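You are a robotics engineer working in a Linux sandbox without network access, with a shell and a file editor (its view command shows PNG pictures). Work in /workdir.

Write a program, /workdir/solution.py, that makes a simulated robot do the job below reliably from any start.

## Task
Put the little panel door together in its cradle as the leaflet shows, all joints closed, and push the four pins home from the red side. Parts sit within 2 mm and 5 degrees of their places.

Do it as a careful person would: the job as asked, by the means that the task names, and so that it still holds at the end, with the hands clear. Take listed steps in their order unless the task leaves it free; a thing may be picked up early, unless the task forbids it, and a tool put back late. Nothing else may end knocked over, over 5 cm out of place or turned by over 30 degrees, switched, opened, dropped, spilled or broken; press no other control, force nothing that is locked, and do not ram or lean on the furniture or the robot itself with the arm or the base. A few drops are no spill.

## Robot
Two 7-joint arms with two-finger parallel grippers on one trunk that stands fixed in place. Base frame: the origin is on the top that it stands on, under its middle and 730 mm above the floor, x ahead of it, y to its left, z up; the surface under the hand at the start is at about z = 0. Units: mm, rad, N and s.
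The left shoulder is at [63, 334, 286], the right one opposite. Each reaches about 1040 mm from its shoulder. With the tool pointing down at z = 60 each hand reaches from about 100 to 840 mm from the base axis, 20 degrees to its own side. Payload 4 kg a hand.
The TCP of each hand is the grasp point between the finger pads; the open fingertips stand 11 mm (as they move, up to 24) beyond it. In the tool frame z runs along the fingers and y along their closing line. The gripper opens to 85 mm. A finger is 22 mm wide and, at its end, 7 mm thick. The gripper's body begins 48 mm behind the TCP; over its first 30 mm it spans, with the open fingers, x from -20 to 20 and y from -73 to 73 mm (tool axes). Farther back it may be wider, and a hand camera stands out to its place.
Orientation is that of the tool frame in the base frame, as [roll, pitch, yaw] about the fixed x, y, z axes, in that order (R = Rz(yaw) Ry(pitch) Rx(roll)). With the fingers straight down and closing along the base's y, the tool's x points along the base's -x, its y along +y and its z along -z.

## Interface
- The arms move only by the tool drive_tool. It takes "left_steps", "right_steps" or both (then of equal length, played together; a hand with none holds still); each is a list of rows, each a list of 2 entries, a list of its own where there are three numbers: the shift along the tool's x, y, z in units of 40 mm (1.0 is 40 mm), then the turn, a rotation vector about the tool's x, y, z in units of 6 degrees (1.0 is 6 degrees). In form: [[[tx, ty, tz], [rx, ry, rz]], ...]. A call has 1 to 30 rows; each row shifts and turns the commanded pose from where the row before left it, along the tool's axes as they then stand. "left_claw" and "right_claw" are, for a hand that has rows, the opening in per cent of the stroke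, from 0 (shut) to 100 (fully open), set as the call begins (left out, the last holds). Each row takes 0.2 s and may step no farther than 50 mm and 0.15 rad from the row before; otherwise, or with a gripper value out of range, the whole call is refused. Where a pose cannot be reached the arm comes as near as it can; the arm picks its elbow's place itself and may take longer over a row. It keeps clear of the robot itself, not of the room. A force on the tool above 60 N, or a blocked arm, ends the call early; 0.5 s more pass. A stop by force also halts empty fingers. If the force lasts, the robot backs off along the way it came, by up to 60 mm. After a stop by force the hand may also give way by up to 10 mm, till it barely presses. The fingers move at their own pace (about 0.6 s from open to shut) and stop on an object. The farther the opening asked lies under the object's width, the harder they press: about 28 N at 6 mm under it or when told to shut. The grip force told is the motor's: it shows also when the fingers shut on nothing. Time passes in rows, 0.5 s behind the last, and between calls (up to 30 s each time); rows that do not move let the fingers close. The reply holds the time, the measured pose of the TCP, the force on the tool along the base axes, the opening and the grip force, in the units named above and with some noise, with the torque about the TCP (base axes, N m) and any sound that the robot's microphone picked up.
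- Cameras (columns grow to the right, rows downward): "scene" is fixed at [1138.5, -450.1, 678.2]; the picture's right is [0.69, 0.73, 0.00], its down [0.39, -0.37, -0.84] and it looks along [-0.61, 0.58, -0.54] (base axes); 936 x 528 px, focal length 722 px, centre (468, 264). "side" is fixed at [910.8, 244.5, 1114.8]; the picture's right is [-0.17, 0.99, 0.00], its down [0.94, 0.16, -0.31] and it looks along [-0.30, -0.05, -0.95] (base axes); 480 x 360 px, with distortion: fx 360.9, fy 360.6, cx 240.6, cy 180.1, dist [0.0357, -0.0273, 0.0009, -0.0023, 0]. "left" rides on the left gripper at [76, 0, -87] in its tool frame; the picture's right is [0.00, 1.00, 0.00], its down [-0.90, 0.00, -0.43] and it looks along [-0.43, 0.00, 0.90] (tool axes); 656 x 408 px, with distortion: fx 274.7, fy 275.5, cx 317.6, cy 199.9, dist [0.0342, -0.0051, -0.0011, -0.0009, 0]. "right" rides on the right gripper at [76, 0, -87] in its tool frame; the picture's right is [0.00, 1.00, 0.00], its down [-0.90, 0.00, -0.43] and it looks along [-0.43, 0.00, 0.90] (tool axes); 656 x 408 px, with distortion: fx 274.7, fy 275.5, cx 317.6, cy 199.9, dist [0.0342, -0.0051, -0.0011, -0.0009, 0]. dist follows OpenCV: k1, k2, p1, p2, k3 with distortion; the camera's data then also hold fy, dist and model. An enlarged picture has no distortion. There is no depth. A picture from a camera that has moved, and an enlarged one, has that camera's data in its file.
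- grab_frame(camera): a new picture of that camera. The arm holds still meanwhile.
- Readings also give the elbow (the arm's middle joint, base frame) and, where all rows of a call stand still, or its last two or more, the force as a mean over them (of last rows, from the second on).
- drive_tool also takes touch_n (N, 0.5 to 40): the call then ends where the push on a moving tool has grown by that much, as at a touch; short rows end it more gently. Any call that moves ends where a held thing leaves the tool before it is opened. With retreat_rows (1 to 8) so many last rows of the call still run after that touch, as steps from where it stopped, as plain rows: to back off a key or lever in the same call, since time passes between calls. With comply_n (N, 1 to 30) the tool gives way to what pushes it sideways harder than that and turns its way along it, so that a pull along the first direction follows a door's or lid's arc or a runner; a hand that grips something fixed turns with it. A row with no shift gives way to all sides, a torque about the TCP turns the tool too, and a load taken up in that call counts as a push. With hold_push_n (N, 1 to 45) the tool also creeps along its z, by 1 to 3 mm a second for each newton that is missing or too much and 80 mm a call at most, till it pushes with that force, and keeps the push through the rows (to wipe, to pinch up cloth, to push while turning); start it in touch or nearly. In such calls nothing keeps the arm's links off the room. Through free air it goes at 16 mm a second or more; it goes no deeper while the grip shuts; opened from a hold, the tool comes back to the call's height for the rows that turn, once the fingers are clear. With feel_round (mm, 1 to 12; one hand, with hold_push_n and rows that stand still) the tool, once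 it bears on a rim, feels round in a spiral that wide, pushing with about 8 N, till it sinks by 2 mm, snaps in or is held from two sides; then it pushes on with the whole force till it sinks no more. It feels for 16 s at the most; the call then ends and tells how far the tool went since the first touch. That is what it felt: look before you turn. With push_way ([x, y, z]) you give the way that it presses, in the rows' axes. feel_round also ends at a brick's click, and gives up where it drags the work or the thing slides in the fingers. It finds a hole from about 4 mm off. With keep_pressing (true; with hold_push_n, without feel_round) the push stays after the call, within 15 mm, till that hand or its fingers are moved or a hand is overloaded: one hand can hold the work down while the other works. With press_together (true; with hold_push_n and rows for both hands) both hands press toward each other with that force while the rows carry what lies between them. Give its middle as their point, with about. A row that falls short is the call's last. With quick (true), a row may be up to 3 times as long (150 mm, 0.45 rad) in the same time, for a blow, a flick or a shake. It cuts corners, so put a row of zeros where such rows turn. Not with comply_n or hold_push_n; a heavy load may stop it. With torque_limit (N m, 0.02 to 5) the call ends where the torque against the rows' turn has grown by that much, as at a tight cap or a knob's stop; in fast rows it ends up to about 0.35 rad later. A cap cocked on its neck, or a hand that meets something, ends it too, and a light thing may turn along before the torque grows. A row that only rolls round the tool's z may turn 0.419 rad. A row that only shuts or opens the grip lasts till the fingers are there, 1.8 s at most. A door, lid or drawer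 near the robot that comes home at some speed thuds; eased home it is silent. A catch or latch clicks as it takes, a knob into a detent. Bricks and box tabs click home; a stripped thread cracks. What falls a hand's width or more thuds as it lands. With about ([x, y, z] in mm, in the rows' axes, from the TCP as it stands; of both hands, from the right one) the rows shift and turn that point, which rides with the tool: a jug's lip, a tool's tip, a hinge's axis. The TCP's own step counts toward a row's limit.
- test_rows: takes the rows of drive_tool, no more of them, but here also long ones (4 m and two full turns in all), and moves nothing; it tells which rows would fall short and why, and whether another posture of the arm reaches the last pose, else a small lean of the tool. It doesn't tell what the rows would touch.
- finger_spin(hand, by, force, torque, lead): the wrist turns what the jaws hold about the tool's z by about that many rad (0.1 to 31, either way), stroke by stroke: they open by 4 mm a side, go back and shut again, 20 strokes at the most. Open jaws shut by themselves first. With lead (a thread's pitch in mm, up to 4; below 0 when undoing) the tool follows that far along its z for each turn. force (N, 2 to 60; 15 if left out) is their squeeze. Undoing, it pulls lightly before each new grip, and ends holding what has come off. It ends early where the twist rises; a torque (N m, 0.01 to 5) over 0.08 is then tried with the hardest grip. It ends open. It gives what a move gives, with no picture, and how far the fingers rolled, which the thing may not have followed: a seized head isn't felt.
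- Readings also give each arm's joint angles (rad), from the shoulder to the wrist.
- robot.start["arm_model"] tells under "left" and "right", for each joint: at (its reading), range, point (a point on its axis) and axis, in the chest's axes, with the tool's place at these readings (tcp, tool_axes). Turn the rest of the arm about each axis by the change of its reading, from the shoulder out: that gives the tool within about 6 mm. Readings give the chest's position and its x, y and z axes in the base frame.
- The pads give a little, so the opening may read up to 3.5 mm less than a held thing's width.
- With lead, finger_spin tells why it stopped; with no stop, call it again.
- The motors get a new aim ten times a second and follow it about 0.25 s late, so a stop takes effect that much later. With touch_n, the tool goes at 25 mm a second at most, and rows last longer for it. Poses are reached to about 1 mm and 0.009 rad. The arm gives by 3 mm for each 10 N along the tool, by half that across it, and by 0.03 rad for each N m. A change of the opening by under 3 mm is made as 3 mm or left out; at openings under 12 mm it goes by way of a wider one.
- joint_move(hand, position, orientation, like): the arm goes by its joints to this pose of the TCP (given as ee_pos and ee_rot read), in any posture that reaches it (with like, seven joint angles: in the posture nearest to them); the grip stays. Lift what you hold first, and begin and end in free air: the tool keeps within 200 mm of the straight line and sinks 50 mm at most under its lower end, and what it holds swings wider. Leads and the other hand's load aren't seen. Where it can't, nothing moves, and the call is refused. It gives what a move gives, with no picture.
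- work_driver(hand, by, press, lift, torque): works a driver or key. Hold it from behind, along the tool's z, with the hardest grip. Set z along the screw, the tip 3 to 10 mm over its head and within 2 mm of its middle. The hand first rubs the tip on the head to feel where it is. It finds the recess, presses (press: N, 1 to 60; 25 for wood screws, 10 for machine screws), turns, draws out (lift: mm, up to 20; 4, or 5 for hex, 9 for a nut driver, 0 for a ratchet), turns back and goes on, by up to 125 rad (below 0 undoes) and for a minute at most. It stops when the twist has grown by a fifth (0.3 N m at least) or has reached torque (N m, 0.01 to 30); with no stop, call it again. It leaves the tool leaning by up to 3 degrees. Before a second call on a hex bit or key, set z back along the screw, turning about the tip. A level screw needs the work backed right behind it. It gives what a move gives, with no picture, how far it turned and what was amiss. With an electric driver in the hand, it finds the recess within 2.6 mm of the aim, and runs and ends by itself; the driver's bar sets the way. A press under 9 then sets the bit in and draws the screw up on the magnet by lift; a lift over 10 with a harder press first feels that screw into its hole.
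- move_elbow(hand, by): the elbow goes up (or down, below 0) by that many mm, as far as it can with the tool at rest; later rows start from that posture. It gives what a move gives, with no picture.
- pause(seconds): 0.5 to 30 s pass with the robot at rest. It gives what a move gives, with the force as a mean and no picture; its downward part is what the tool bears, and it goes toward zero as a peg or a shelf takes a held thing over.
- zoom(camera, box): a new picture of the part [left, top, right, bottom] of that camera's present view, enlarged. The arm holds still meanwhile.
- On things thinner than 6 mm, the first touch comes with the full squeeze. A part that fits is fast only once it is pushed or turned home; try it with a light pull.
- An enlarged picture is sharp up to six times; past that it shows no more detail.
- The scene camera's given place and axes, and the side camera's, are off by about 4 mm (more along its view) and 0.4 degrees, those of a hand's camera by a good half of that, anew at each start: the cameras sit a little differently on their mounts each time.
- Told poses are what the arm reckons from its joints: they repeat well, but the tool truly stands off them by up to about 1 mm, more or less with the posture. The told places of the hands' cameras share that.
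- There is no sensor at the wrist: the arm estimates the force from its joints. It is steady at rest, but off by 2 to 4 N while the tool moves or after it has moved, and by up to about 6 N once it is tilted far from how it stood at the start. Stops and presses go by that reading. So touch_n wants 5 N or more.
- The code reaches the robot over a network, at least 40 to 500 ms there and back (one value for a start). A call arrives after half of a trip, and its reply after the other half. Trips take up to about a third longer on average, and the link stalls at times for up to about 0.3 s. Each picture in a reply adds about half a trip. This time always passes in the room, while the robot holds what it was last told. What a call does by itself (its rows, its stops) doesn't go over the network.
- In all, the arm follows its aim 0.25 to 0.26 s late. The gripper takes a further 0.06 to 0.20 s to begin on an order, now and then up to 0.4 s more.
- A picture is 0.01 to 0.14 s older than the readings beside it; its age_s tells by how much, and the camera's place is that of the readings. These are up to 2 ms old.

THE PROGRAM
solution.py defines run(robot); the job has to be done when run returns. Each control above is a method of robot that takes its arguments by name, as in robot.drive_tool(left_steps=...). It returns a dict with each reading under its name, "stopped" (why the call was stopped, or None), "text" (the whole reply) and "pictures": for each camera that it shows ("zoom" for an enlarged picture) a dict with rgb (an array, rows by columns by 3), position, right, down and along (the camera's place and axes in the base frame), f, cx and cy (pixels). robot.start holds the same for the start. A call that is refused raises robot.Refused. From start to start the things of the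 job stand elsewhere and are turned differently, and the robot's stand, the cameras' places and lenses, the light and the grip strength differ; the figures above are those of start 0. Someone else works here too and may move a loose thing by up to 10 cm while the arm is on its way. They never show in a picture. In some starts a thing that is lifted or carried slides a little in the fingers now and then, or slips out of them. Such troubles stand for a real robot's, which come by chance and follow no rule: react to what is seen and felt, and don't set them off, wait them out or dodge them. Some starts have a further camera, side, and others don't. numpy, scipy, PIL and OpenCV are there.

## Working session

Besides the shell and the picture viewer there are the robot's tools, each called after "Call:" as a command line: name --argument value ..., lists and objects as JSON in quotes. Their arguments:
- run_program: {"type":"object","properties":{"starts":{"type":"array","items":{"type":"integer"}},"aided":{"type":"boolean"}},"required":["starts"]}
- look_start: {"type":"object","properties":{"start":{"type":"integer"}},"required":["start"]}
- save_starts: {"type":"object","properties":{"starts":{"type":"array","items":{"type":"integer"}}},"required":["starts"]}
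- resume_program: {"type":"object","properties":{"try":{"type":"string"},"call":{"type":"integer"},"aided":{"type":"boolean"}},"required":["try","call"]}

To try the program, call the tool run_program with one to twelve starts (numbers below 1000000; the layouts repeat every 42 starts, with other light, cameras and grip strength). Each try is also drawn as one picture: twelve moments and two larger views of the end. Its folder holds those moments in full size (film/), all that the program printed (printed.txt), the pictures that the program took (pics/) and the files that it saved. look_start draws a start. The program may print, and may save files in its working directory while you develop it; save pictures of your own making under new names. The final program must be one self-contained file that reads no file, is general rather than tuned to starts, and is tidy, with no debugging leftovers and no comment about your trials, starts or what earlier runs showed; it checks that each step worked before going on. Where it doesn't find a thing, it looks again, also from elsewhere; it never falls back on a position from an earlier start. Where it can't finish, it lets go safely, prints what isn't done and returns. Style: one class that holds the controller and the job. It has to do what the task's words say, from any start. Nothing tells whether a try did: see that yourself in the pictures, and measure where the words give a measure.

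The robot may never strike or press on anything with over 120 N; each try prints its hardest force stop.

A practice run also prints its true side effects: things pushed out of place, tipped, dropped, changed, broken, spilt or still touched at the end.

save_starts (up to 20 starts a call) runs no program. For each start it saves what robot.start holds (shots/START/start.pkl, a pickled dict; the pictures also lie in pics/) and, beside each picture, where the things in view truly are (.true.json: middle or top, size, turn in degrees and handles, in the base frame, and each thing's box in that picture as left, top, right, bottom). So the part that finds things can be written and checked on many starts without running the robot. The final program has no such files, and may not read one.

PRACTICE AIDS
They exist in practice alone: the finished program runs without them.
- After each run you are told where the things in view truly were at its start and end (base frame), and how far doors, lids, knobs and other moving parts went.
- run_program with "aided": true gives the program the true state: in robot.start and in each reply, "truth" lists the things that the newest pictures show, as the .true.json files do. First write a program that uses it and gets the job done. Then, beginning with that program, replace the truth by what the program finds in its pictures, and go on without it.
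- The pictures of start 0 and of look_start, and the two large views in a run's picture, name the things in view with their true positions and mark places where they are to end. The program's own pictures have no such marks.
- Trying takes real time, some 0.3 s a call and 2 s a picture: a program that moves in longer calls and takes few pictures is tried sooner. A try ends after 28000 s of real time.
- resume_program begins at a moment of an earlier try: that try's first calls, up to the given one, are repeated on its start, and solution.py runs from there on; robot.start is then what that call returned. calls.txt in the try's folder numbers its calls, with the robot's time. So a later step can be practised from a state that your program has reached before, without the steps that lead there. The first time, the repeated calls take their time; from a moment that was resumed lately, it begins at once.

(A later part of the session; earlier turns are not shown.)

```bash
cd /workdir && cat dev/g_plan.py dev/y_debug.py dev/z_run.py
```

```text
    # ------------------------------------------------------------ planning

    def placed_parts(self):
        return [place.part for step in self.steps for place in step if place.part]

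    def loose_parts(self):
        return [t for t in self.things if t.kind in GRASPS and not among(t, self.placed_parts())]

    def stop_at(self, place):
        """A place in the door as the end of a leg: the bottom stile's goes by the cradle, the others by that stile."""
        first = self.steps[0][0]
        door = self.cradle.T if place is first or not first.part else first.part.T @ inverse(first.T)
        return stop_on(door @ place.T, door[:3, :3] @ place.out * (place.depth + HOVER), place=place)

    def blockers(self, place):
        """The loose parts that lie in the place or in the way into it."""
        stop = self.stop_at(place)
        way = placed(shifted(stop.T, np.linspace(0, 0.7, 3)[:, None] * stop.out), SHAPES[place.kind].boxes)
        return [part for part in self.loose_parts() if not self.in_hand(part) and clearance(way, boxes_of([part])).min() < -1.5]

    def access(self, hand, part, stop, other=None, crowd=NO_BOXES):
        """For each grasp, the best tool pose to take the part at this stop or to leave it there, and its cost.

        The part comes or goes along the vector stop.out; the open hand comes or goes along its own axis.
        Given the access at the leg's other end, only the grasps that are best there are weighed.
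        """
        table = other.table if other else GRASPS[part.kind]
        costs = other.total if other else table.cost
        wanted = np.argsort(costs)[:min(150 if other and not stop.place else len(costs), np.isfinite(costs).sum())]
        fixed = np.concatenate([self.obstacles(hand, part), crowd])
        poses = (stop.T @ np.array(part.shape.same))[None] @ table.G[wanted, None]
        wrist = poses[..., :3, 3] - self.arms[hand].hand * poses[..., :3, 2]
        possible = (wrist[..., 2] > 50) & (poses[..., 2, 2] < (0.6 if stop.aloft else 0.1))
        possible &= np.linalg.norm(wrist - self.arms[hand].shoulder, axis=-1) < self.arms[hand].upper + self.arms[hand].fore
        cost, posture = np.full(poses.shape[:2], np.inf), np.zeros(poses.shape[:2] + (7,))
        for width in np.unique(table.width[wanted]):
            i, j = np.nonzero(possible & (table.width[wanted] == width)[:, None])
            shut, wide = hand_boxes(width), hand_boxes(width + 7)
            room = np.full(len(i), 12.0)
            for boxes, back, share, slack in ((wide[[0, 6]], 0, 0, 0), (wide, 0, 0, 0), (shut, 0, 0, 0), (wide, 30, 0, 1),
                                              (wide, 65, 0, 2), (wide, BACK, 0, 12), (shut, 0, 0.3, 0),
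                                              (shut, 0, 0.65, 1), (shut, 0, 1, 2)):
                if len(i):
                    tool = shifted(poses[i, j] @ pose(p=-back * Z), share * stop.out)
                    room = np.minimum(room, clearance(placed(tool, boxes), fixed, 12 + slack) - slack)
                    i, j, room = (a[room > self.least_room] for a in (i, j, room))
            if len(i):
                at, drawn_back = poses[i, j], pose(p=-BACK * (table is not PRESSES) * Z)
                posture[i, j], cost[i, j] = self.reach(hand, np.stack([at, at @ drawn_back, shifted(at, stop.out)], 1), fixed)
                cost[i, j] += 4 * np.exp((0.8 - room) / 1.5) + 0.1 * (12 - room) + self.blindness(hand, stop, at)
                for tool in self.failed[hand]:
                    cost[i, j] += 4 * (np.linalg.norm(apply(at, [0 * Z, -60 * Z, 60 * X]) - apply(tool, [0 * Z, -60 * Z, 60 * X]),
                                                      axis=-1).max(-1) < 25)
        best = (np.arange(len(wanted)), cost.argmin(1))
        found = Record(hand=hand, stop=stop, table=table, cost=np.full(len(costs), np.inf), tool=np.zeros((len(costs), 4, 4)),
                       q=np.zeros((len(costs), 7)))
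        found.cost[wanted], found.tool[wanted], found.q[wanted] = cost[best], poses[best], posture[best]
        found.total = table.cost + found.cost
        return found

    def blindness(self, hand, stop, tools):
        """The cost of tool poses from which the camera cannot see the part's leading end go in."""
        if not stop.place:
            return 0.0
        if stop.place.kind in ("stile", "panel"):
            return 1.5 * (1 + tools[:, 2, 2])
        tip = apply(stop.T, (0, 0, -PIN_END if stop.place.kind == "pin" else -RAIL_END))
        p = apply(inverse(tools @ self.mount[hand]), [tip, tip - 30 * unit(stop.out)])
        off = np.abs(np.arctan2(p[..., 1], p[..., 2]) + 5 * DEG) / DEG
        return np.clip((off[:, 0] - 22) / 10, 0, 3) + np.clip((off[:, 1] - 32) / 4, 0, 6)

    @np.errstate(invalid="ignore")
    def leg(self, part, take, put):
        """The best grasp for one hand's move of the part from one stop to the next."""
        k = (take.total + put.cost).argmin()
        ends = [Record(**vars(end.stop), tool=end.tool[k], q=end.q[k]) for end in (take, put)]
        return Record(part=part, hand=take.hand, cost=take.total[k] + put.cost[k], take=ends[0], put=ends[1],
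                      width=take.table.width[k], terms=(take.total[k] - take.cost[k], take.cost[k], put.cost[k]))

    def stop_of(self, part):
        """Where the part lies, with the way along which it lifts clear of what is round it."""
        if part.out is not None:
            return stop_on(part.T, part.out)
        fixed = self.screens(part)
        upright = max((s * part.T[:3, k] for k in range(3) for s in (1, -1)), key=lambda axis: axis[2])
        ways = [upright if part.kind == "panel" else Z] + [unit(Z + lean * turn(k * np.pi / 4 * Z) @ X)
                                                           for lean in (0.3, 0.8) for k in range(8)]
        here, rise = clearance(boxes_of([part]), fixed), np.arange(4, 200, 6.0)
        options = []
        for way in ways:
            gaps = clearance(placed(shifted(part.T, rise[:, None] * way), part.shape.boxes), fixed)
            end = next(iter(np.nonzero((gaps > 15) & (rise > 50))[0]), len(rise) - 1)
            options.append((max(min(here, 0) - gaps[:end + 1].min() - 1, 0), rise[end] * way))
        snag, out = min(options, key=lambda option: option[0])
        tall = np.ptp(part.shape.corners @ part.T[2, :3]) > 90
        return stop_on(part.T, out + tall * SAG * Z, snag=snag)

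    def takes(self, part):
        """Each hand's access to the part where it lies."""
        stop = self.stop_of(part)
        return [self.access(hand, part, stop) for hand in HANDS]

    def rests(self, part, tipped=False, others=0):
        """For each way to lay the part on a board or its rack, the roomiest stop, or so many other free ones."""
        form, length, rng = part.shape, X if part.kind == "stile" else Z, np.random.default_rng(0)
        for at in PANEL_STANDS if part.kind == "panel" and not (tipped or others) else ():
            T = self.boards[1].T @ pose(p=at) @ PANEL_IN_STAND
            if clearance(placed(T, form.boxes), self.screens(part, self.boards[1])) > 0:
                yield stop_on(T, 75 * Z)
        levels = (0,) if part.kind == "pin" or tipped else (0, 1)
        for board, level, (up, tip), yaw in product(self.boards, levels, RESTS_ON[part.kind], np.arange(12) * 30 * DEG):
            R, under = turn(yaw * Z) @ frame(up, length).T, board.shape.boxes[level]
            slack = under[3, :2] - 12 - 15 * tipped - 0.45 * form.radius * np.abs(R @ length)[:2]
            if slack.min() < 0 or bool(tip) != tipped:
                continue
            spots = list(product(*(np.linspace(-s, s, 1 + int(s / 10)) for s in slack), [under[3, 2]]))
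            poses = board.T @ pose(R, under[:3, 3] + spots - (form.corners @ R[2]).min() * Z)
            around = np.concatenate([self.screens(part, board), boxes_of([board])[level + 1:]])
            room = clearance(placed(poses, form.boxes), around, 60)
            free = np.nonzero(room > 10)[0]
            best = free[np.argsort(0.04 * np.linalg.norm(poses[free, :3, 3], axis=1) - room[free])]
            edge = pose(p=(-18 * np.sign(tip), -9, 0))
            for i in rng.permutation(best[1:])[:others] if others else best[:1]:
                yield stop_on(poses[i] @ edge @ pose(turn(tip * DEG * Z)) @ inverse(edge), 55 * Z, after=poses[i])

    def meetings(self, part):
        """Stops in the air where one hand can pass a stile to the other."""
        for ahead, yaw, roll in product((480, 600), np.arange(6) * 30 * DEG, np.arange(8) * 45 * DEG):
            if part.kind == "stile":
                yield stop_on(pose(turn(yaw * Z) @ turn(roll * X), (ahead, 0, 370)), Z, aloft=True)

    def detours(self, part, takes, puts, stops):
        """Plans in two legs by way of one of the stops."""
        for stop in stops:
            lying = stop_on(stop.after, stop.out, aloft=stop.aloft)
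            seconds = [self.leg(part, self.access(put.hand, part, lying, put), put) for put in puts]
            for second, take in product(sorted(seconds, key=lambda leg: leg.cost)[:2], takes):
                if np.isfinite(second.cost) and not (stop.aloft and take.hand == second.hand):
                    crowd = NO_BOXES
                    if stop.aloft:
                        crowd = grown(np.concatenate([
                            placed(second.take.tool @ pose(p=-np.arange(0, BACK + 1, 50)[:, None] * Z),
                                   hand_boxes(second.width + 45)).reshape(-1, 4, 4),
                            link_boxes(self.arms[second.hand], second.take.q)]), 15)
                    yield [self.leg(part, take, self.access(take.hand, part, stop, take, crowd)), second]

    def present_hold(self, hand):
        """The access to a part that the hand holds already."""
        hold, free = self.held[hand], np.zeros(1)
        return Record(hand=hand, stop=stop_on(hold.part.T, Z), cost=free, total=free,
                      tool=self.tool(hand)[None], q=self.joints(hand)[None],
                      table=Record(G=inverse(hold.in_tool)[None], width=np.array([hold.width]), cost=free))

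    def plan(self, places):
        """The cheapest legs that bring a part to one of the places, or None."""
        def cost(legs):
            return sum(leg.cost + 2 for leg in legs) + 3 * legs[0].take.snag

        def stops_for(part):
            return [self.stop_at(place) for place in places
                    if place.kind == part.kind and all(other is part for other in self.blockers(place))]

        for self.least_room in ROOMS:
            takes = [(self.held[hand].part, [self.present_hold(hand)]) for hand in HANDS if self.held[hand]]
            takes = takes or [(part, self.takes(part)) for part in self.loose_parts() if stops_for(part)]
            plans = [[self.leg(part, take, self.access(take.hand, part, stop, take))] for part, options in takes
                     for take, stop in product(options, stops_for(part))]
            for limit, ways, *more in ((11, self.rests), (30, self.meetings), (22, self.rests, True),
                                       (30, self.rests, False, 4), (30, self.rests, True, 4)):
                for part, options in takes:
                    options = [take for take in options if np.isfinite(take.cost).any()]
                    if options and min(map(cost, plans), default=np.inf) > limit:
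                        puts = [self.access(hand, part, stop) for hand, stop in product(HANDS, stops_for(part))]
                        plans += self.detours(part, options, puts, ways(part, *more))
            if np.isfinite(min(map(cost, plans), default=np.inf)):
                return min(plans, key=cost)
        return None

    def plan_aside(self, part, takes):
        """The cheapest leg that lays the part on a board, as a list of one, or None."""
        legs = [self.leg(part, take, self.access(take.hand, part, stop, take))
                for take, stop in product(takes, self.rests(part))]
        legs = [leg for leg in legs if np.isfinite(leg.cost)]
        return sorted(legs, key=lambda leg: leg.cost + apart(leg.put.T, part.T)[0] / 100)[:1]


import pickle as _pk, os as _os, time as _tm
np.set_printoptions(precision=2, suppress=True, linewidth=200, legacy="1.25")
_KEPT, _CALLS, _N, _LIMIT = {}, [0], [0], [1100]
def _fmt(a):
    if isinstance(a, (float, np.floating)): return "%.2f" % a
    if isinstance(a, (list, tuple)): return "(" + " ".join(map(_fmt, a)) + ")"
    if isinstance(a, np.ndarray) and a.shape == (6,): return _fmt(a[:3]) + _fmt(a[3:] / DEG)
    if isinstance(a, np.ndarray) and a.ndim == 1: return "[" + " ".join("%.1f" % v for v in a) + "]"
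    return str(a)
def log(*a):
    with open("log.txt", "a") as f: f.write("%d " % _CALLS[0] + " ".join(map(_fmt, a)) + "\n")
def _strip(x):
    if isinstance(x, Record) and hasattr(x, "rgb"): return Record(**{**vars(x), "cache": {}})
    if isinstance(x, (list, tuple)): return type(x)(map(_strip, x))
    return x
def keep(key, x):
    _N[0] += 1
    _pk.dump(_strip(x), open("%s_%03d.pkl" % (key, _CALLS[0]), "wb"))
def picture(tag, v, things):
    im = v.rgb.copy()
    for t in things:
        line = outline(v, t, boxes_of([o for o in things if o is not t]))
        for u in line.uv: cv2.circle(im, tuple(np.round(u * 8).astype(int)), 7, (0, 255, 255) if t.kind in GRASPS else (60, 60, 255), -1, cv2.LINE_AA, 3)
    cv2.imwrite("o_%03d_%s.jpg" % (_CALLS[0], tag), im[..., ::-1])
def spy(job, tag, centre=None, radius=170):
    p = job.scene; C = camera_pose(p)
    c = apply(inverse(C), apply(job.cradle.T, (0, 0, 130)) if centre is None else centre)
    m = p["f"] * c[:2] / c[2] + (p["cx"], p["cy"]); h = p["f"] * radius / c[2] * np.array((1.5, 1))
    size = np.array(p["rgb"].shape[1::-1]); h = np.minimum(h, size / 2); m = np.clip(m, h, size - h)
    cv2.imwrite("s_%03d_%s.jpg" % (_CALLS[0], tag.replace(" ", "_")), job.robot.zoom(camera="scene", box=list(np.r_[m - h, m + h]))["pictures"]["zoom"]["rgb"][..., ::-1])
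def checkpoint(job, name):
    log("CHECKPOINT", name, job.reading["time"])
    _pk.dump({k: _strip(v) for k, v in vars(job).items() if k != "robot"} | {"reading": {k: v for k, v in job.reading.items() if k != "pictures"}}, open("ck_%d.pkl" % _CALLS[0], "wb"))
_TRUTH = []
def truths(job):
    rows = [(family(t["name"]), np.array(t.get("centre", t.get("top")), float), t.get("tilt"), t.get("yaw")) for t in _TRUTH]
    c = [r for r in rows if r[0] == "cradle"]
    if not c: return ""
    F = inverse(pose(job.cradle.T[:3, :3], c[0][1] - 32 * Z))
    return " ".join("%s%s/%s" % (n[:2], np.round(apply(F, p)).astype(int).tolist(), t) for n, p, t, _ in rows if n != "cradle" and np.linalg.norm(apply(F, p)[:2] / (150, 70)) < 1.2).replace(", ", ",")
_JOB, _TOLD = [], set()
def _watch():
    job = _JOB[0]
    if not job.things or not job.placed_parts() and job.missing(): return
    for t in _TRUTH:
        fam, c = family(t["name"]), np.array(t.get("centre", t.get("top")))
        if fam in ("stile", "rail", "pin", "panel", "cradle"):
            d = min([np.linalg.norm((o.T[:3, 3] - c) * (1, 1, fam != "cradle")) for o in job.things if family(o.kind) == fam] + [999])
            if d > 7 and (fam, *c) not in _TOLD and not any(h and family(h.part.kind) == fam for h in job.held.values()):
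                _TOLD.add((fam, *c)); log("TRUTH-OFF", t["name"], c, t.get("yaw"), t.get("tilt"), d)
class _Counted:
    def __init__(s, robot): s._r = robot; s.start = robot.start; s.Refused = robot.Refused
    def __getattr__(s, n):
        f = getattr(s._r, n)
        def call(**k):
            _CALLS[0] += 1
            if _CALLS[0] > _LIMIT[0]: raise SystemExit("too many calls")
            try: r = f(**k)
            except s.Refused as e:
                log("REFUSED", n, e); raise
            if r.get("truth"):
                _TRUTH[:] = r["truth"]; _watch()
            if n == "joint_move":
                h = k["hand"]; off = np.abs(np.array(r[h + "_joint angles"]) - k["like"]).max()
                if off > 0.1: log("POSTURE", h, off, np.array(k["like"]), np.array(r[h + "_joint angles"]), r["text"][:200].replace("\n", " "))
            if r.get("stopped") and "touch_n" not in k: log("STOPPED", n, r["stopped"])
            return r
        return call
def make_job(robot):
    robot = _Counted(robot)
    if robot.start["time"] > 0:
        path = [l for l in open("/workdir/resume.txt").read().split() if "_start%s/" % _os.getcwd().split("start")[-1] in l][-1]
        path, _, budget = path.partition(":")
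        job = DoorJob.__new__(DoorJob); job.slid = 0.0; job.doubts = 0; job.casts = {c: [0 * X] for c in ("left", "right", "scene")}; vars(job).update(_pk.load(open(path, "rb"))); job.robot = robot; job.reading = robot.start
        _CALLS[0] = int(path.split("_")[-1][:-4])
        _LIMIT[0] = _CALLS[0] + int(budget or 130)
        for t in job.things: t.shape = SHAPES[t.kind]
        job.fence_in(next(t for t in job.things if t.kind == "leaflet"))
        _JOB.append(job)
        return job, True
    job = DoorJob(robot); job.scene = robot.start["pictures"]["scene"]
    _JOB.append(job)
    return job, False
def run(robot):
    job, resumed = make_job(robot)
    job.run()
    job.look("left", job.cradle.T[:3, 3] + 120 * Z, 200, 400); log("END", job.reading["time"], truths(job)); job.park("left"); spy(job, "end")
```

```bash
cd /workdir && cat dev/e_motion.py; cat /tmp/ed1.py; cat dev/sm.sh dev/ld.py
```

```text
# ---------------------------------------------------------------- the controller and the job

BACK = 100.0    # how far behind a grasp the open hand starts and ends
HOVER = 30.0    # how far short of its way in a carried part arrives
SAG = 25.0    # how far a part may slide down between the pads
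STROKE = 10.0    # how far the door's top may be made to lean
SLIDE = 25.0    # how far pushes that miss may slide the cradle in all
ROOMS = 0.8, -1.5    # the least room round the hand that a plan may leave, and as a last resort
LYING, UPRIGHT, TALLEST = 45.0, 175.0, 265.0    # how high things may stand that have not been found


def other_hand(hand):
    return HANDS[hand == "left"]


class Stuck(Exception):
    """The job cannot go on."""


class DoorJob:
    SWIVELS = np.array([0, 0.25, -0.25, 0.5, -0.5, 0.8, -0.8])

    def __init__(self, robot):
        self.robot = robot
        self.reading = start = robot.start
        chest = pose(np.array(start["chest axes"]).T, start["chest position"])
        self.arms = {hand: arm_from_model(start["arm_model"][hand], chest) for hand in HANDS}
        self.lens = start["pictures"]
        self.mount = {hand: inverse(self.tool(hand)) @ camera_pose(self.lens[hand]) for hand in HANDS}
        self.mount_fix, self.registered = {camera: pose() for camera in self.lens}, False
        self.casts = {camera: [cast_of(picture)] for camera, picture in self.lens.items()}
        self.held = {hand: None for hand in HANDS}
        self.things, self.cradle, self.boards = [], None, ()
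        self.steps, self.doubts, self.reviewed, self.slid = job_steps(), 0, False, 0.0
        self.failed, self.least_room = {hand: [] for hand in HANDS}, ROOMS[0]
        self.unknown_height = TALLEST
        self.walls = np.array([wall(0 * X, -X, 50)] + [wall(0 * X, unit((-1, s, 0)), 305) for s in (-1, 1)])

    # ------------------------------------------------------------ readings

    def tool(self, hand):
        return pose(Rotation.from_euler("xyz", self.reading[hand + "_ee_rot"]).as_matrix(),
                    self.reading[hand + "_ee_pos"])

    def joints(self, hand):
        return np.array(self.reading[hand + "_joint angles"])

    def opening(self, hand):
        return float(np.clip(self.reading[hand + "_opening"], 0, 85))

    def force(self, hand):
        return np.array(self.reading[hand + "_ft_force"])

    def note(self, reading):
        """Takes in a reply and moves what the hands hold along with them."""
        self.reading = reading
        for hand, hold in self.held.items():
            if hold:
                hold.part.T = trued(self.tool(hand) @ hold.in_tool)
        return reading

    # ------------------------------------------------------------ moving

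    def drive(self, hand, poses, opening=None, start=None, **options):
        """Drives through the poses, one row each; tells whether all rows ran."""
        poses = [self.tool(hand) if start is None else start, *poses]
        steps = [inverse(A) @ B for A, B in zip(poses, poses[1:])]
        rows = [[list(step[:3, 3] / 40), list(turn_of(step[:3, :3]) / (6 * DEG))] for step in steps]
        if opening is not None:
            options[hand + "_claw"] = float(np.clip(opening / 0.85, 0, 100))
        for first in range(0, len(rows), 30):
            if self.note(self.robot.drive_tool(**{hand + "_steps": rows[first:first + 30]}, **options))["stopped"]:
                return False
        return True

    def move(self, hand, T, speed=30.0, **options):
        """Moves straight to T, easing in and out, by at most speed mm a row."""
        start = self.tool(hand)
        distance, angle = apart(start, T)
        rows = int(np.ceil(1.4 * max(distance / speed, angle / (speed * 0.004), 0.5)))
        share = np.arange(1, rows + 1) / rows
        return self.drive(hand, between(start, T, share - np.sin(2 * np.pi * share) * 0.06), **options)

    def set_opening(self, hand, opening):
        self.drive(hand, [self.tool(hand)], opening)

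    def obstacles(self, hand, *leave_out):
        """The boxes of the room and of the known things, but for those left out and what the hand holds."""
        held = [self.held[hand].part] if self.held[hand] else []
        return np.concatenate([ROOM, self.walls, self.screens(*leave_out, *held)])

    def traffic(self, hand):
        """What a travelling hand keeps clear of besides: the other arm, and things that have not been found."""
        other = other_hand(hand)
        return np.concatenate([[box(3000, 3000, (0, self.unknown_height))],
                               grown(placed(self.tool(other), self.load_boxes(other)), 4),
                               grown(link_boxes(self.arms[other], self.joints(other)), 15)])

    def load_boxes(self, hand):
        """The hand with what it holds, or else with the space in which its fingers close, in the tool's frame."""
        hold, opening = self.held[hand], self.opening(hand)
        load = placed(hold.in_tool, hold.part.shape.boxes) if hold else [box(11, opening / 2 + 1, (-48, fingertip(0)))]
        return np.concatenate([hand_boxes(opening), load])

    def reach(self, hand, stations, fixed, near=None):
        """For runs of tool poses (n, stations, 4, 4), the best posture at the first and its cost."""
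        arm = self.arms[hand]
        q, room = postures(arm, stations[:, :, None], self.SWIVELS)
        room = np.where(np.abs(q - q[:, :1]).max((1, 3)) < 1.3, room.min(1), -1)
        cost = np.where(room > 0.1, 6 * np.maximum(0.4 - room, 0) + 0.8 * self.SWIVELS ** 2, np.inf)
        if near is not None:
            cost += 0.25 * np.abs(q[:, 0] - near).max(-1)
        i, j = np.nonzero(np.isfinite(cost))
        if len(i):
            gap = clearance(link_boxes(arm, q[i, :, j]), fixed, 40).min(-1)
            cost[i, j] += np.where(gap > 5, (40 - gap) / 40, np.inf)
        best = cost.argmin(1)
        each = np.arange(len(best))
        return q[each, 0, best], cost[each, best]

    def off_table(self, points):
        """How far the points lie outside the strip of table that the two boards span."""
        start, end = (board.T[:2, 3] for board in self.boards)
        along = np.clip((points[..., :2] - start) @ (end - start) / np.sum((end - start) ** 2), 0, 1)
        return np.maximum(np.linalg.norm(points[..., :2] - start - along[..., None] * (end - start), axis=-1) - 120, 0)

    def route(self, hand, goal):
        """Postures to pass on a free way to the goal posture, or None."""
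        arm, load, groups = self.arms[hand], self.load_boxes(hand), (self.obstacles(hand), self.traffic(hand))
        start, rng = self.joints(hand), np.random.default_rng(0)

        def gaps(q, sag):
            T = forward(arm, q)[0]
            pairs = list(product((placed(T, load), link_boxes(arm, q)), groups))
            if self.held[hand] and sag:
                pairs.append((placed(shifted(T, -sag * Z), load[len(hand_boxes(0)):]), groups[0]))
            return np.stack([clearance(boxes, fixed) for boxes, fixed in pairs], -1)

        def free(a, b, margin, sag):
            q = np.linspace(a, b, 3 + int(np.abs(b - a) @ (45, 45, 35, 35, 25, 25, 8)))
            gap, T = gaps(q, sag), forward(arm, q)[0]
            way = np.r_[0, np.cumsum(np.linalg.norm(np.diff(apply(T, 100 * np.eye(3)), axis=0), axis=-1).max(-1))][:, None]
            wanted = np.minimum(gap[0] + margin / 360 * way, gap[-1] + margin / 360 * (way[-1] - way)) - 2
            return (gap >= np.minimum(wanted, margin)).all()

        def raised(q):
            T = forward(arm, q)[0]
            shifts = [30 * Z, 70 * Z, 160 * Z, -70 * T[:3, 2], *(turn(k * 72 * DEG * Z) @ (40, 0, 40) for k in range(5))]
            return ([track(arm, q, shifted(T, shift)) for shift in shifts]
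                    + [q - (0, lift, 0, 0, 0, 0, 0) for lift in (0.1, 0.25, 0.55)]
                    + [np.r_[q[0], 0.1, 0, 1.3, 0, 1.6, q[6]]])

        def lowered(share, rise):
            q = start + share * (goal - start)
            return track(arm, q, pose(forward(arm, q)[0][:3, :3], (1 - share, share) @ ends + rise * Z))

        def lengths_of(nodes):
            """The length of the leg between each two postures; a load makes high and outlying legs count more."""
            legs, exposure = nodes - nodes[:, None], 0.0
            if self.held[hand]:
                way = forward(arm, nodes[:, None] + np.linspace(0.1, 0.9, 5)[:, None, None, None] * legs)[0][..., :3, 3]
                exposure = np.mean(np.maximum(way[..., 2] - ends[:, 2].max(), 0) / 100 + self.off_table(way) / 50, 0)
            return np.abs(legs).max(-1) * (1 + exposure) + 0.3

        ends = forward(arm, [start, goal])[0][:, :3, 3]
        if lengths_of(np.array([start, goal]))[0, 1] < np.abs(goal - start).max() + 0.6 and free(start, goal, 18, SAG):
            return [goal]
        spread = raised(start) + raised(goal)
        if self.held[hand]:
            spread += [lowered(share, rise) for share in (0.25, 0.5, 0.75) for rise in (0, 60, 130)]
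        spread = np.r_[spread, rng.choice(spread, 50) + rng.normal(size=(50, 7)) * rng.uniform(0.05, 0.4, (50, 1))]
        spread = spread[((spread > arm.limits[:, 0] + 0.05) & (spread < arm.limits[:, 1] - 0.05)).all(1)]
        for margin, sag in ((18, SAG), (18, 0), (7, 0)):
            nodes = np.r_[[start, goal], spread[(gaps(spread, sag) > margin).all(1)][:52]]
            lengths, passed = lengths_of(nodes), set()
            while (toward := dijkstra(lengths, indices=1, return_predecessors=True)[1])[0] >= 0:
                path = [0]
                while path[-1] != 1:
                    path.append(toward[path[-1]])
                for i, j in set(zip(path, path[1:])) - passed:
                    lengths[i, j] = lengths[j, i] = lengths[i, j] * free(nodes[i], nodes[j], margin, sag)
                    passed.add((i, j))
                if lengths[path[:-1], path[1:]].all():
                    return list(nodes[path[1:]])
        return None

    def swing(self, hand, goal):
        """Turns the joints to the goal posture, in legs that each keep near a straight line."""
        arm, start = self.arms[hand], self.joints(hand)
        T = forward(arm, np.linspace(start, goal, 15))[0]
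        way = T[:, :3, 3]
        if (np.linalg.norm(way - np.linspace(way[0], way[-1], 15), axis=1).max() < 130
                and way[:, 2].min() > way[[0, -1], 2].min() - 35):
            try:
                return not self.note(self.robot.joint_move(
                    hand=hand, position=list(way[-1]), like=list(goal),
                    orientation=list(Rotation.from_matrix(T[-1, :3, :3]).as_euler("xyz"))))["stopped"]
            except self.robot.Refused:
                log("refused", hand, start, goal, way[0], way[-1])
                if np.abs(goal - start).max() < 0.7:
                    rows = 2 + int(np.abs(goal - start) @ (30, 30, 25, 25, 15, 15, 12))
                    arrived = self.drive(hand, forward(arm, np.linspace(start, goal, rows)[1:])[0], start=T[0])
                    return arrived and apart(self.tool(hand), T[-1])[0] < 15
        return self.swing(hand, (start + goal) / 2) and self.swing(hand, goal)

    def travel(self, hand, T, q):
        """Brings the tool to T in about the posture q; tells whether it got there."""
        way = self.route(hand, track(self.arms[hand], q, T))
        return way is not None and all(self.swing(hand, goal) for goal in way)

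    def travel_to_any(self, hand, poses, penalty=0.0):
        """Travels to whichever of the poses is easiest to reach and leaves the fingers room to open and shut."""
        fixed = np.concatenate([self.obstacles(hand), self.traffic(hand)])
        q, cost = self.reach(hand, poses[:, None], fixed, self.joints(hand))
        room = np.minimum(clearance(placed(poses, self.load_boxes(hand)), fixed) - 20,
                          clearance(placed(poses, finger_boxes(85)), fixed, 3))
        cost += penalty + np.where(room > 0, 0, np.inf)
        return any(self.travel(hand, poses[i], q[i]) for i in np.argsort(cost)[:4] if np.isfinite(cost[i]))

    def park(self, hand):
        side = 1 if hand == "left" else -1
        poses = pose(pointing_down(np.arange(12) * 30 * DEG), (400, side * 590, 420))
        return apart(self.tool(hand), poses[0])[0] < 30 or self.travel_to_any(hand, poses)

    # ------------------------------------------------------------ looking

    def zoom(self, camera, T, centre, radius):
        """A picture from the camera, which stands at T, enlarged round the ball that is given."""
        lens, p = self.lens[camera], apply(inverse(T), centre)
        size, depth = np.array(lens["rgb"].shape[1::-1], float), max(p[2], 30)
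        half = size / 2 * np.clip(2 * lens["f"] * radius / depth / size[1], 1 / 6, 1)
        middle = np.clip(lens["f"] * p[:2] / depth + (lens["cx"], lens["cy"]), half, size - half)
        return self.robot.zoom(camera=camera, box=list(np.r_[middle - half, middle + half]))["pictures"]["zoom"]

    def shoot(self, hand, centre, radius):
        """A view from the hand's camera as it stands."""
        picture = self.zoom(hand, self.tool(hand) @ self.mount[hand], centre, radius)
        if radius > 185:
            self.casts[hand].append(cast_of(picture))
        other = other_hand(hand)
        robot = [placed(self.tool(hand), finger_boxes(self.opening(hand))),
                 placed(self.tool(other), hand_boxes(self.opening(other)))]
        return view_of(picture, self.mount_fix[hand], np.median(self.casts[hand], 0), np.concatenate(robot))

    def face(self, hand, centre, distance, toward):
        """Takes the camera to about that distance from centre, that way; tells whether it could."""
        poses, penalty = [], []
        for lean, scale in product((1, 0.6), (1, 0.85, 1.2)):
            way = unit(Z + lean * (unit(toward) - Z))
            eye = centre + way * distance * scale
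            for pitch, side in ((12, 0), (0, 0), (25, 0), (12, 18), (12, -18)):
                yaw = np.arange(18) * 20 * DEG
                R = frame(-way, pointing_down(yaw)[..., 1]) @ turn((side * DEG, pitch * DEG, 0))
                poses.append(pose(R, eye - R @ self.mount[hand][:3, 3]))
                penalty.append(np.full(18, 3 * (1 - lean) + 3 * abs(scale - 1) + 0.02 * (abs(pitch - 12) + abs(side))))
        return self.travel_to_any(hand, np.concatenate(poses), np.concatenate(penalty))

    def look(self, hand, centre, radius, distance, toward=Z):
        return self.shoot(hand, centre, radius) if self.face(hand, centre, distance, toward) else None

import re
def sub(f, a, b, n=1):
    p='/workdir/dev/'+f; s=open(p).read()
    assert s.count(a)>=1, (f,a)
    assert n==0 or s.count(a)==n, (f,a,s.count(a))
    open(p,'w').write(s.replace(a,b))
#!/bin/bash
# summary of a batch: sm.sh RUNNUMBER
for d in /workdir/runs/$1_start*; do echo "== $(basename $d) $(tail -1 $d/printed.txt | cut -c1-150)"; grep -E "${2:-FAILED|SLIPPED|RETRY|TRUTH-OFF|STOPPED|gone|search|door found|PRESS|DRAG}" $d/log.txt | cut -c1-${3:-130} | head -${4:-14}; done
import sys, pickle
sys.path.insert(0, '/workdir')
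from solution import *
import solution
def load(p): return pickle.load(open(p, 'rb'))
solution.log=lambda *a: print(*map(solution._fmt,a)); log=solution.log
def job_at(path,start=None):
    import re
    s=int(re.search(r'start(\d+)',path)[1]); ck=load(path)
    j=DoorJob(Record(start=load(f'/workdir/shots/{s%42 if start is None else start}/start.pkl')))
    steps=j.steps
    vars(j).update(ck)
    for t in j.things: t.shape=SHAPES[t.kind]
    return j
def show(legs):
    return [(l.hand,l.part.kind,l.put.place and l.put.place.name,np.array(l.terms),l.width,l.take.tool[:3,2],l.put.tool[:3,2]) for l in legs or []]
_load=load
def _fix(x):
    if isinstance(x,Record) and hasattr(x,'rgb') and not hasattr(x,'cast'): x.cast=np.float32([0,0,0])
    elif isinstance(x,(list,tuple)):
        for y in x: _fix(y)
    return x
def load(p): return _fix(_load(p))
_job_at=job_at
def job_at(path,start=None):
    j=_job_at(path,start)
    return j
```

```bash
cd /workdir && cat dev/rg.py; awk '$1>=555 && $1<=800' runs/034_start57/log.txt | grep -vE "^[0-9]+ +(scene|door|part|board)" | cut -c1-230 | head -120
```

```text
from ld import *
import glob,time
solution.log=lambda *a:None
for d in sorted(glob.glob('/workdir/runs/03[012]_*'))[int(sys.argv[1])::2]:
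    cks=sorted(glob.glob(d+'/ck_*.pkl'),key=lambda f:int(f.split('_')[-1][:-4]))
    if not cks or '031_start44' in d: continue
    ref=load(cks[0])['things']; out=[]
    for f,kind,n,bk in zip(sorted(glob.glob(d+'/board_*.pkl')),('stile','end rail'),(2,3),('stile board','rail board')):
        vs,th=load(f); known=[thing(*t) for t in th]; b=[t for t in known if t.kind==bk][0]
        if n==3: P=find_panels(b,vs,known); known+=P; out.append('P'+','.join('%.2f'%p.share for p in P))
        F=find_wooden(kind,n,vs,known,b.T[:3,3],450)
        for p in F: out.append('%.2f/%.0f'%(p.share,min(apart(p.T,r.T)[0] for r in ref if family(r.kind)==family(kind))))
        if len(F)<n: out.append('MISSING '+kind)
        if n==2:
            known+=F; F=find_pins(4,vs,known,b.T[:3,3]); out.append('pins %d %.2f'%(len(F),min([p.share for p in F]+[1])))
    print(d[-11:],*out,'| was searched' if any(int(g.split('_')[-1][:-4])<int(cks[0].split('_')[-1][:-4]) for g in glob.glob(d+'/search_*')) else '',flush=True)
560 TRUTH-OFF oak stile [500.0 182.0 211.0] -90.00 176 9.42
560     advance True 0.48 [0.3 0.2 -0.7] 14.80
562   depth 0.65 nominal 10.22 0.67 st[0,0,57]/2 st[2,9,211]/176 pi[120,-23,207]/90 pi[118,-11,63]/91 pi[-115,-5,206
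563 TRUTH-OFF oak stile [501.0 183.0 212.0] -90.00 177 8.43
565   depth 1.22 nominal 10.24 0.67 st[0,0,57]/2 st[3,8,212]/177 pi[121,-23,207]/90 pi[118,-11,63]/91 pi[-114,-4,206
565 RETRY second upper pin
568     advance True 0.65 [-0.2 0.9 -0.3] 14.80
574 TRUTH-OFF oak stile [502.0 182.0 211.0] -90.00 177 7.78
574     advance True 0.29 [0.6 -0.1 -0.1] 14.80
576   depth 1.24 nominal 10.18 0.67 st[0,0,57]/2 st[2,7,211]/177 pi[120,-24,207]/91 pi[118,-10,63]/91 pi[-115,-5,206
579   depth 3.25 nominal 10.16 0.68 st[0,0,57]/1 st[3,6,212]/177 pi[120,-23,206]/91 pi[118,-10,63]/91 pi[-114,-6,206
580 TRUTH-OFF oak stile [500.0 182.0 212.0] -90.00 176 9.74
580     advance True 0.58 [0.4 1.1 -1.4] 14.80
582   depth 3.48 nominal 13.15 0.68 st[0,0,57]/2 st[2,9,212]/176 pi[119,-20,207]/90 pi[118,-10,63]/91 pi[-115,-3,206
585   depth 6.35 nominal 13.35 0.69 st[0,0,57]/1 st[2,6,212]/177 pi[119,-20,207]/90 pi[118,-10,63]/91 pi[-114,-6,206
586 TRUTH-OFF oak stile [501.0 182.0 212.0] -90.00 177 8.75
586     advance True 0.34 [-0.2 0.1 -1.7] 14.80
588   depth 6.95 nominal 16.10 0.69 st[0,0,57]/2 st[2,8,212]/177 pi[119,-18,207]/91 pi[118,-10,63]/91 pi[-114,-3,206
589 TRUTH-OFF oak stile [502.0 183.0 212.0] -90.00 177 7.76
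591   depth 8.91 nominal 16.60 0.67 st[0,0,57]/1 st[3,6,212]/178 pi[120,-17,207]/91 pi[118,-10,63]/91 pi[-114,-6,206
594 TRUTH-OFF drawbore pin [534.0 298.0 203.0] 95.00 97 12.94
595 RESULT second upper pin 0.65 13.47 ([13.5 12.8] [6.2 5.2]) st[0,0,57]/0 st[1,0,211]/180 pi[118,-24,203]/97 pi[118,-10,63]/92 pi[-116,-12,205]/92 pi[-117,-12,63]/92 ra[118,0,134]/180 ra[1,0,134]/0 ra[-116,-1,134]/0 pa[60,0,134]
598 RESULT second upper pin 0.70 14.96 ([15.0 14.9] [0.7 2.2]) st[0,0,57]/0 st[1,0,211]/180 pi[118,-24,203]/97 pi[118,-11,63]/92 pi[-116,-12,205]/92 pi[-117,-12,63]/92 ra[118,0,134]/180 ra[1,0,134]/0 ra[-116,-1,134]/0 pa[60,0,134]
598 PRESS second upper pin left 14.93 [inf inf inf inf inf inf inf inf 1.1 1.2 3.4 1.0] [-0.0 -0.9 -0.5]
605 TRUTH-OFF oak stile [501.0 181.0 211.0] -89.00 177 8.74
605 TRUTH-OFF drawbore pin [525.0 298.0 204.0] 94.00 95 11.13
605     advance True 1.08 [0.7 2.0 -0.7] 0.00
608 TRUTH-OFF drawbore pin [533.0 298.0 203.0] 94.00 96 12.18
609 RESULT second upper pin 0.83 12.80 ([12.8 12.6] [0.9 4.0]) st[0,0,57]/0 st[1,-1,211]/180 pi[118,-23,203]/96 pi[118,-11,63]/92 pi[-116,-12,205]/92 pi[-117,-11,63]/92 ra[118,0,134]/180 ra[1,0,134]/0 ra[-116,-1,134]/0 pa[60,0,134
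612 RESULT second upper pin 0.82 13.02 ([13.0 12.7] [2.0 3.4]) st[0,0,57]/0 st[1,-1,211]/180 pi[118,-23,203]/96 pi[118,-11,63]/92 pi[-116,-12,205]/92 pi[-117,-12,63]/92 ra[118,0,134]/180 ra[1,0,134]/0 ra[-116,-1,134]/0 pa[60,0,134
612 PRESS second upper pin left 12.88 [inf inf inf inf inf inf inf inf 1.0 1.2 3.4 1.0] [0.0 -0.9 -0.5]
619 TRUTH-OFF oak stile [502.0 181.0 211.0] -90.00 177 7.53
619 TRUTH-OFF drawbore pin [524.0 297.0 205.0] 92.00 94 9.97
619     advance True 1.12 [0.9 2.5 -0.3] 0.00
622 TRUTH-OFF drawbore pin [532.0 298.0 203.0] 94.00 97 11.43
623 RESULT second upper pin 0.84 11.65 ([11.6 11.4] [1.1 4.4]) st[0,0,57]/0 st[1,-1,211]/180 pi[118,-22,203]/97 pi[118,-11,63]/92 pi[-116,-12,205]/92 pi[-117,-12,63]/92 ra[118,0,134]/180 ra[1,0,134]/0 ra[-116,-1,134]/0 pa[60,0,134
626 RESULT second upper pin 0.84 10.87 ([10.9 9.9] [1.8 8.1]) st[0,0,57]/0 st[1,-1,211]/180 pi[118,-22,203]/97 pi[118,-11,63]/92 pi[-116,-12,205]/92 pi[-117,-12,63]/92 ra[118,0,134]/180 ra[1,0,134]/0 ra[-116,-1,134]/0 pa[60,0,134]
626 FAILED pin
626 CHECKPOINT second upper pin 1162.80
626 PLAN second upper pin ((left second upper pin [0.3 1.2 0.5] 15 [-0.1 0.5 -0.9] [0.0 -0.5 -0.9])) 0.80 1162.80
629 hover pin [1.4 1.7 -0.3][-0.4 -3.2 2.6] 0.88 69.63 0.75
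631     advance True 0.80 [-0.5 -0.1 0.2] 37.70
632 hover pin [0.6 0.1 -0.4][-0.6 -1.1 -0.5] 0.90 67.92 0.74
636     advance True 0.95 [-1.6 -1.1 1.6] 37.70
637 closed [-0.1 0.9 -1.1][-0.0 -0.1 0.3] 14.80 [-1.7 -1.2 1.5]
642   room 8.65
643     advance True 0.79 [-0.5 1.4 1.0] 14.80
649 TRUTH-OFF oak stile [499.0 181.0 211.0] -90.00 176 10.22
649     advance True 1.47 [0.5 0.0 0.7] 14.80
651   depth -1.65 nominal 8.79 0.70 st[0,1,57]/2 st[1,10,211]/176 pi[120,-24,208]/91 pi[118,-10,63]/90 pi[-116,-3,20
654   depth 2.02 nominal 9.92 0.65 st[0,0,57]/1 st[2,8,212]/177 pi[120,-23,208]/91 pi[118,-10,63]/91 pi[-115,-4,206
654 RETRY second upper pin
657     advance True 0.52 [-0.5 1.2 -1.1] 14.80
663     advance True 0.99 [0.1 0.9 -0.9] 14.80
665   depth 0.34 nominal 9.12 0.68 st[0,0,57]/1 st[1,9,211]/177 pi[120,-23,207]/91 pi[118,-10,63]/91 pi[-116,-4,205
668   depth 6.72 nominal 9.38 0.64 st[0,0,57]/0 st[2,2,212]/180 pi[120,-23,207]/91 pi[118,-10,63]/92 pi[-115,-12,20
669 TRUTH-OFF oak stile [502.0 182.0 212.0] -89.00 177 7.60
669     advance True 1.35 [-0.5 0.5 -1.8] 14.80
671   depth 6.94 nominal 15.68 0.63 st[0,0,57]/2 st[2,8,212]/177 pi[119,-17,207]/91 pi[118,-10,63]/91 pi[-115,-6,206
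674   depth 7.50 nominal 16.12 0.65 st[0,0,57]/2 st[2,9,212]/177 pi[119,-16,207]/91 pi[118,-10,64]/89 pi[-115,-4,206
675 TRUTH-OFF drawbore pin [536.0 298.0 202.0] 108.00 99 7.77
678 RESULT second upper pin 0.44 0.00 ([-0.0 -0.0] [0.0 0.0]) st[0,0,57]/0 st[1,0,211]/180 pi[118,-25,202]/99 pi[118,-10,63]/92 pi[-116,-13,205]/92 pi[-117,-12,63]/92 ra[118,1,134]/180 ra[1,0,134]/0 ra[-116,-1,134]/0 pa[60,0,134]/
681 RESULT second upper pin 0.66 16.28 ([16.3 16.1] [1.1 2.8]) st[0,0,57]/0 st[1,0,211]/180 pi[118,-26,202]/99 pi[118,-11,63]/92 pi[-116,-12,205]/92 pi[-117,-11,63]/92 ra[118,0,134]/180 ra[1,0,134]/0 ra[-116,0,134]/0 pa[60,0,134]/
681 PRESS second upper pin left 16.21 [inf inf inf inf inf inf inf inf 1.1 1.2 3.4 1.0] [-0.0 -0.9 -0.5]
688 TRUTH-OFF drawbore pin [527.0 298.0 203.0] 105.00 97 10.79
688     advance True 0.63 [1.2 0.7 -0.3] 0.00
689 TRUTH-OFF drawbore pin [528.0 298.0 203.0] 105.00 97 9.82
691 TRUTH-OFF drawbore pin [534.0 298.0 202.0] 107.00 99 13.06
692 RESULT second upper pin 0.74 13.47 ([13.5 13.1] [0.5 5.5]) st[0,0,57]/0 st[1,0,211]/180 pi[118,-24,202]/99 pi[118,-11,63]/92 pi[-116,-12,205]/92 pi[-117,-11,63]/92 ra[118,0,134]/180 ra[1,0,134]/0 ra[-116,0,134]/0 pa[60,0,134]/
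695 RESULT second upper pin 0.85 13.11 ([13.1 12.0] [0.9 9.5]) st[0,0,57]/0 st[1,-1,211]/180 pi[118,-24,202]/99 pi[118,-11,63]/92 pi[-116,-12,205]/92 pi[-117,-12,63]/92 ra[118,0,134]/180 ra[1,0,134]/0 ra[-116,-1,134]/0 pa[60,0,134
695 FAILED pin
695 CHECKPOINT second upper pin 1291.30
695 PLAN second upper pin ((left second upper pin [0.3 1.4 0.5] 15 [-0.2 -0.5 -0.8] [0.0 -0.5 -0.9])) 0.80 1291.30
698 hover pin [1.3 -0.5 -0.1][-0.0 -2.5 2.9] 0.86 71.62 0.70
700     advance True 1.36 [-0.8 2.1 0.7] 38.50
701 hover pin [0.3 -0.0 -0.3][-0.4 -1.1 0.4] 0.91 70.88 0.85
705     advance True 1.62 [-1.7 1.4 0.6] 38.50
706 closed [-0.3 -0.8 -0.7][-0.1 -0.1 -0.2] 14.80 [-1.6 1.0 1.0]
710   room 7.95
711     advance True 1.35 [-0.4 1.5 -0.1] 14.80
717 TRUTH-OFF oak stile [502.0 181.0 212.0] -89.00 177 7.97
717     advance True 1.23 [-0.9 0.5 -1.4] 14.80
719   depth 1.21 nominal 10.28 0.63 st[0,0,57]/2 st[1,8,212]/177 pi[119,-22,207]/91 pi[118,-10,63]/91 pi[-116,-5,206
722   depth 8.34 nominal 10.16 0.64 st[0,0,57]/0 st[1,1,212]/180 pi[118,-22,207]/91 pi[118,-10,63]/92 pi[-116,-11,20
723     advance True 0.47 [-0.1 0.9 -1.3] 14.80
725   depth 8.67 nominal 18.00 0.64 st[0,0,57]/2 st[2,9,212]/177 pi[119,-14,207]/91 pi[118,-10,63]/90 pi[-115,-4,206
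728   depth 9.89 nominal 17.86 0.66 st[0,0,57]/1 st[2,8,212]/178 pi[119,-14,207]/91 pi[118,-10,64]/88 pi[-115,-5,205
732 RESULT second upper pin 0.85 11.68 ([11.7 11.6] [0.7 3.3]) st[0,0,57]/0 st[1,0,211]/180 pi[118,-22,203]/96 pi[118,-10,63]/92 pi[-116,-11,205]/92 pi[-117,-12,63]/92 ra[118,1,134]/180 ra[1,0,134]/0 ra[-116,0,134]/0 pa[60,1,134]/
735 RESULT second upper pin 0.78 12.37 ([12.4 12.0] [2.5 3.3]) st[0,0,57]/0 st[1,0,211]/180 pi[118,-23,203]/96 pi[118,-11,63]/92 pi[-116,-11,205]/92 pi[-117,-11,63]/92 ra[118,0,134]/180 ra[1,0,134]/0 ra[-116,0,134]/0 pa[60,0,134]/
735 PRESS second upper pin left 12.21 [inf inf inf inf inf inf inf inf 1.0 1.2 3.4 1.0] [-0.0 -0.9 -0.5]
742 TRUTH-OFF drawbore pin [523.0 298.0 204.0] 95.00 94 10.32
742     advance True 1.04 [0.6 1.4 0.3] 0.00
745 TRUTH-OFF drawbore pin [530.0 298.0 203.0] 96.00 97 9.23
746 RESULT second upper pin 0.87 9.57 ([9.6 9.2] [1.3 4.8]) st[0,0,57]/0 st[1,0,211]/180 pi[118,-20,203]/97 pi[118,-11,63]/92 pi[-116,-11,205]/92 pi[-117,-11,63]/92 ra[118,0,134]/180 ra[1,0,134]/0 ra[-116,0,134]/0 pa[60,0,134]/0 p
749 RESULT second upper pin 0.82 9.87 ([9.9 9.6] [2.3 3.3]) st[0,0,57]/0 st[1,0,211]/180 pi[118,-20,203]/97 pi[118,-11,63]/92 pi[-116,-12,205]/92 pi[-117,-12,63]/92 ra[118,0,134]/180 ra[1,0,134]/0 ra[-116,-1,134]/0 pa[60,0,134]/0 
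749 PRESS second upper pin left 9.72 [inf inf inf inf inf inf inf inf 1.0 1.2 3.4 1.0] [0.0 -0.9 -0.5]
756 TRUTH-OFF drawbore pin [520.0 298.0 205.0] 93.00 93 10.71
756     advance True 0.34 [1.0 1.2 0.2] 0.00
757 TRUTH-OFF drawbore pin [513.0 64.0 206.0] -97.00 89 7.52
759 TRUTH-OFF drawbore pin [529.0 298.0 204.0] 96.00 96 8.32
760 RESULT second upper pin 0.85 8.01 ([8.0 7.7] [1.4 4.0]) st[0,0,57]/0 st[1,-1,211]/180 pi[118,-19,204]/96 pi[118,-11,63]/92 pi[-116,-12,205]/92 pi[-117,-11,63]/92 ra[118,0,134]/180 ra[1,0,134]/0 ra[-116,-1,134]/0 pa[60,0,134]/0
763 RESULT second upper pin 0.83 8.62 ([8.6 8.4] [1.7 2.5]) st[0,0,57]/0 st[1,-1,211]/180 pi[118,-19,204]/96 pi[118,-11,63]/92 pi[-116,-12,205]/92 pi[-117,-12,63]/92 ra[118,0,134]/180 ra[1,0,134]/0 ra[-116,-1,134]/0 pa[60,0,134]/0
763 PRESS second upper pin left 8.53 [inf inf inf inf inf inf inf inf 1.0 1.2 3.4 1.0] [0.0 -0.9 -0.5]
770     advance True 1.23 [0.5 1.4 0.8] 0.00
771 TRUTH-OFF drawbore pin [513.0 64.0 205.0] -97.00 89 7.14
773 TRUTH-OFF drawbore pin [528.0 298.0 204.0] 94.00 94 7.63
774 RESULT second upper pin 0.87 7.06 ([7.1 6.9] [1.7 2.2]) st[0,0,57]/0 st[1,-1,211]/180 pi[118,-18,204]/94 pi[118,-11,63]/92 pi[-116,-12,205]/92 pi[-117,-12,63]/92 ra[118,0,134]/180 ra[1,0,134]/0 ra[-116,-1,134]/0 pa[60,0,134]/0
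777 RESULT second upper pin 0.84 6.75 ([6.8 6.6] [1.8 2.8]) st[0,0,57]/0 st[1,-1,211]/180 pi[118,-18,204]/94 pi[118,-11,63]/92 pi[-116,-12,205]/92 pi[-117,-12,63]/92 ra[118,0,134]/180 ra[1,0,134]/0 ra[-116,-1,134]/0 pa[60,0,134]/0
777 PRESS second upper pin left 6.65 [inf inf inf inf inf inf inf inf 1.0 1.2 3.4 1.0] [0.0 -0.9 -0.5]
784 TRUTH-OFF drawbore pin [518.0 298.0 205.0] 91.00 91 9.31
784     advance True 0.81 [-0.1 1.5 0.5] 0.00
788 RESULT second upper pin 0.88 4.16 ([4.2 4.1] [1.2 1.5]) st[0,0,57]/0 st[1,-1,211]/180 pi[118,-15,204]/93 pi[118,-11,63]/92 pi[-116,-12,205]/92 pi[-117,-12,63]/92 ra[118,0,134]/180 ra[1,0,134]/0 ra[-116,-1,134]/0 pa[60,0,134]/0
791 RESULT second upper pin 0.82 3.63 ([3.6 3.6] [0.2 2.6]) st[0,0,57]/0 st[1,-1,211]/180 pi[118,-15,204]/93 pi[118,-11,63]/92 pi[-116,-12,205]/92 pi[-117,-12,63]/92 ra[118,0,134]/180 ra[1,0,134]/0 ra[-116,-1,134]/0 pa[60,0,134]/0
791 PRESS second upper pin left 3.60 [inf inf inf inf inf inf inf inf 1.0 1.2 3.4 1.0] [-0.3 -0.3 -0.9]
798 TRUTH-OFF drawbore pin [513.0 298.0 205.0] 89.00 89 11.20
798     advance True 0.88 [-0.6 1.0 0.2] 0.00
```

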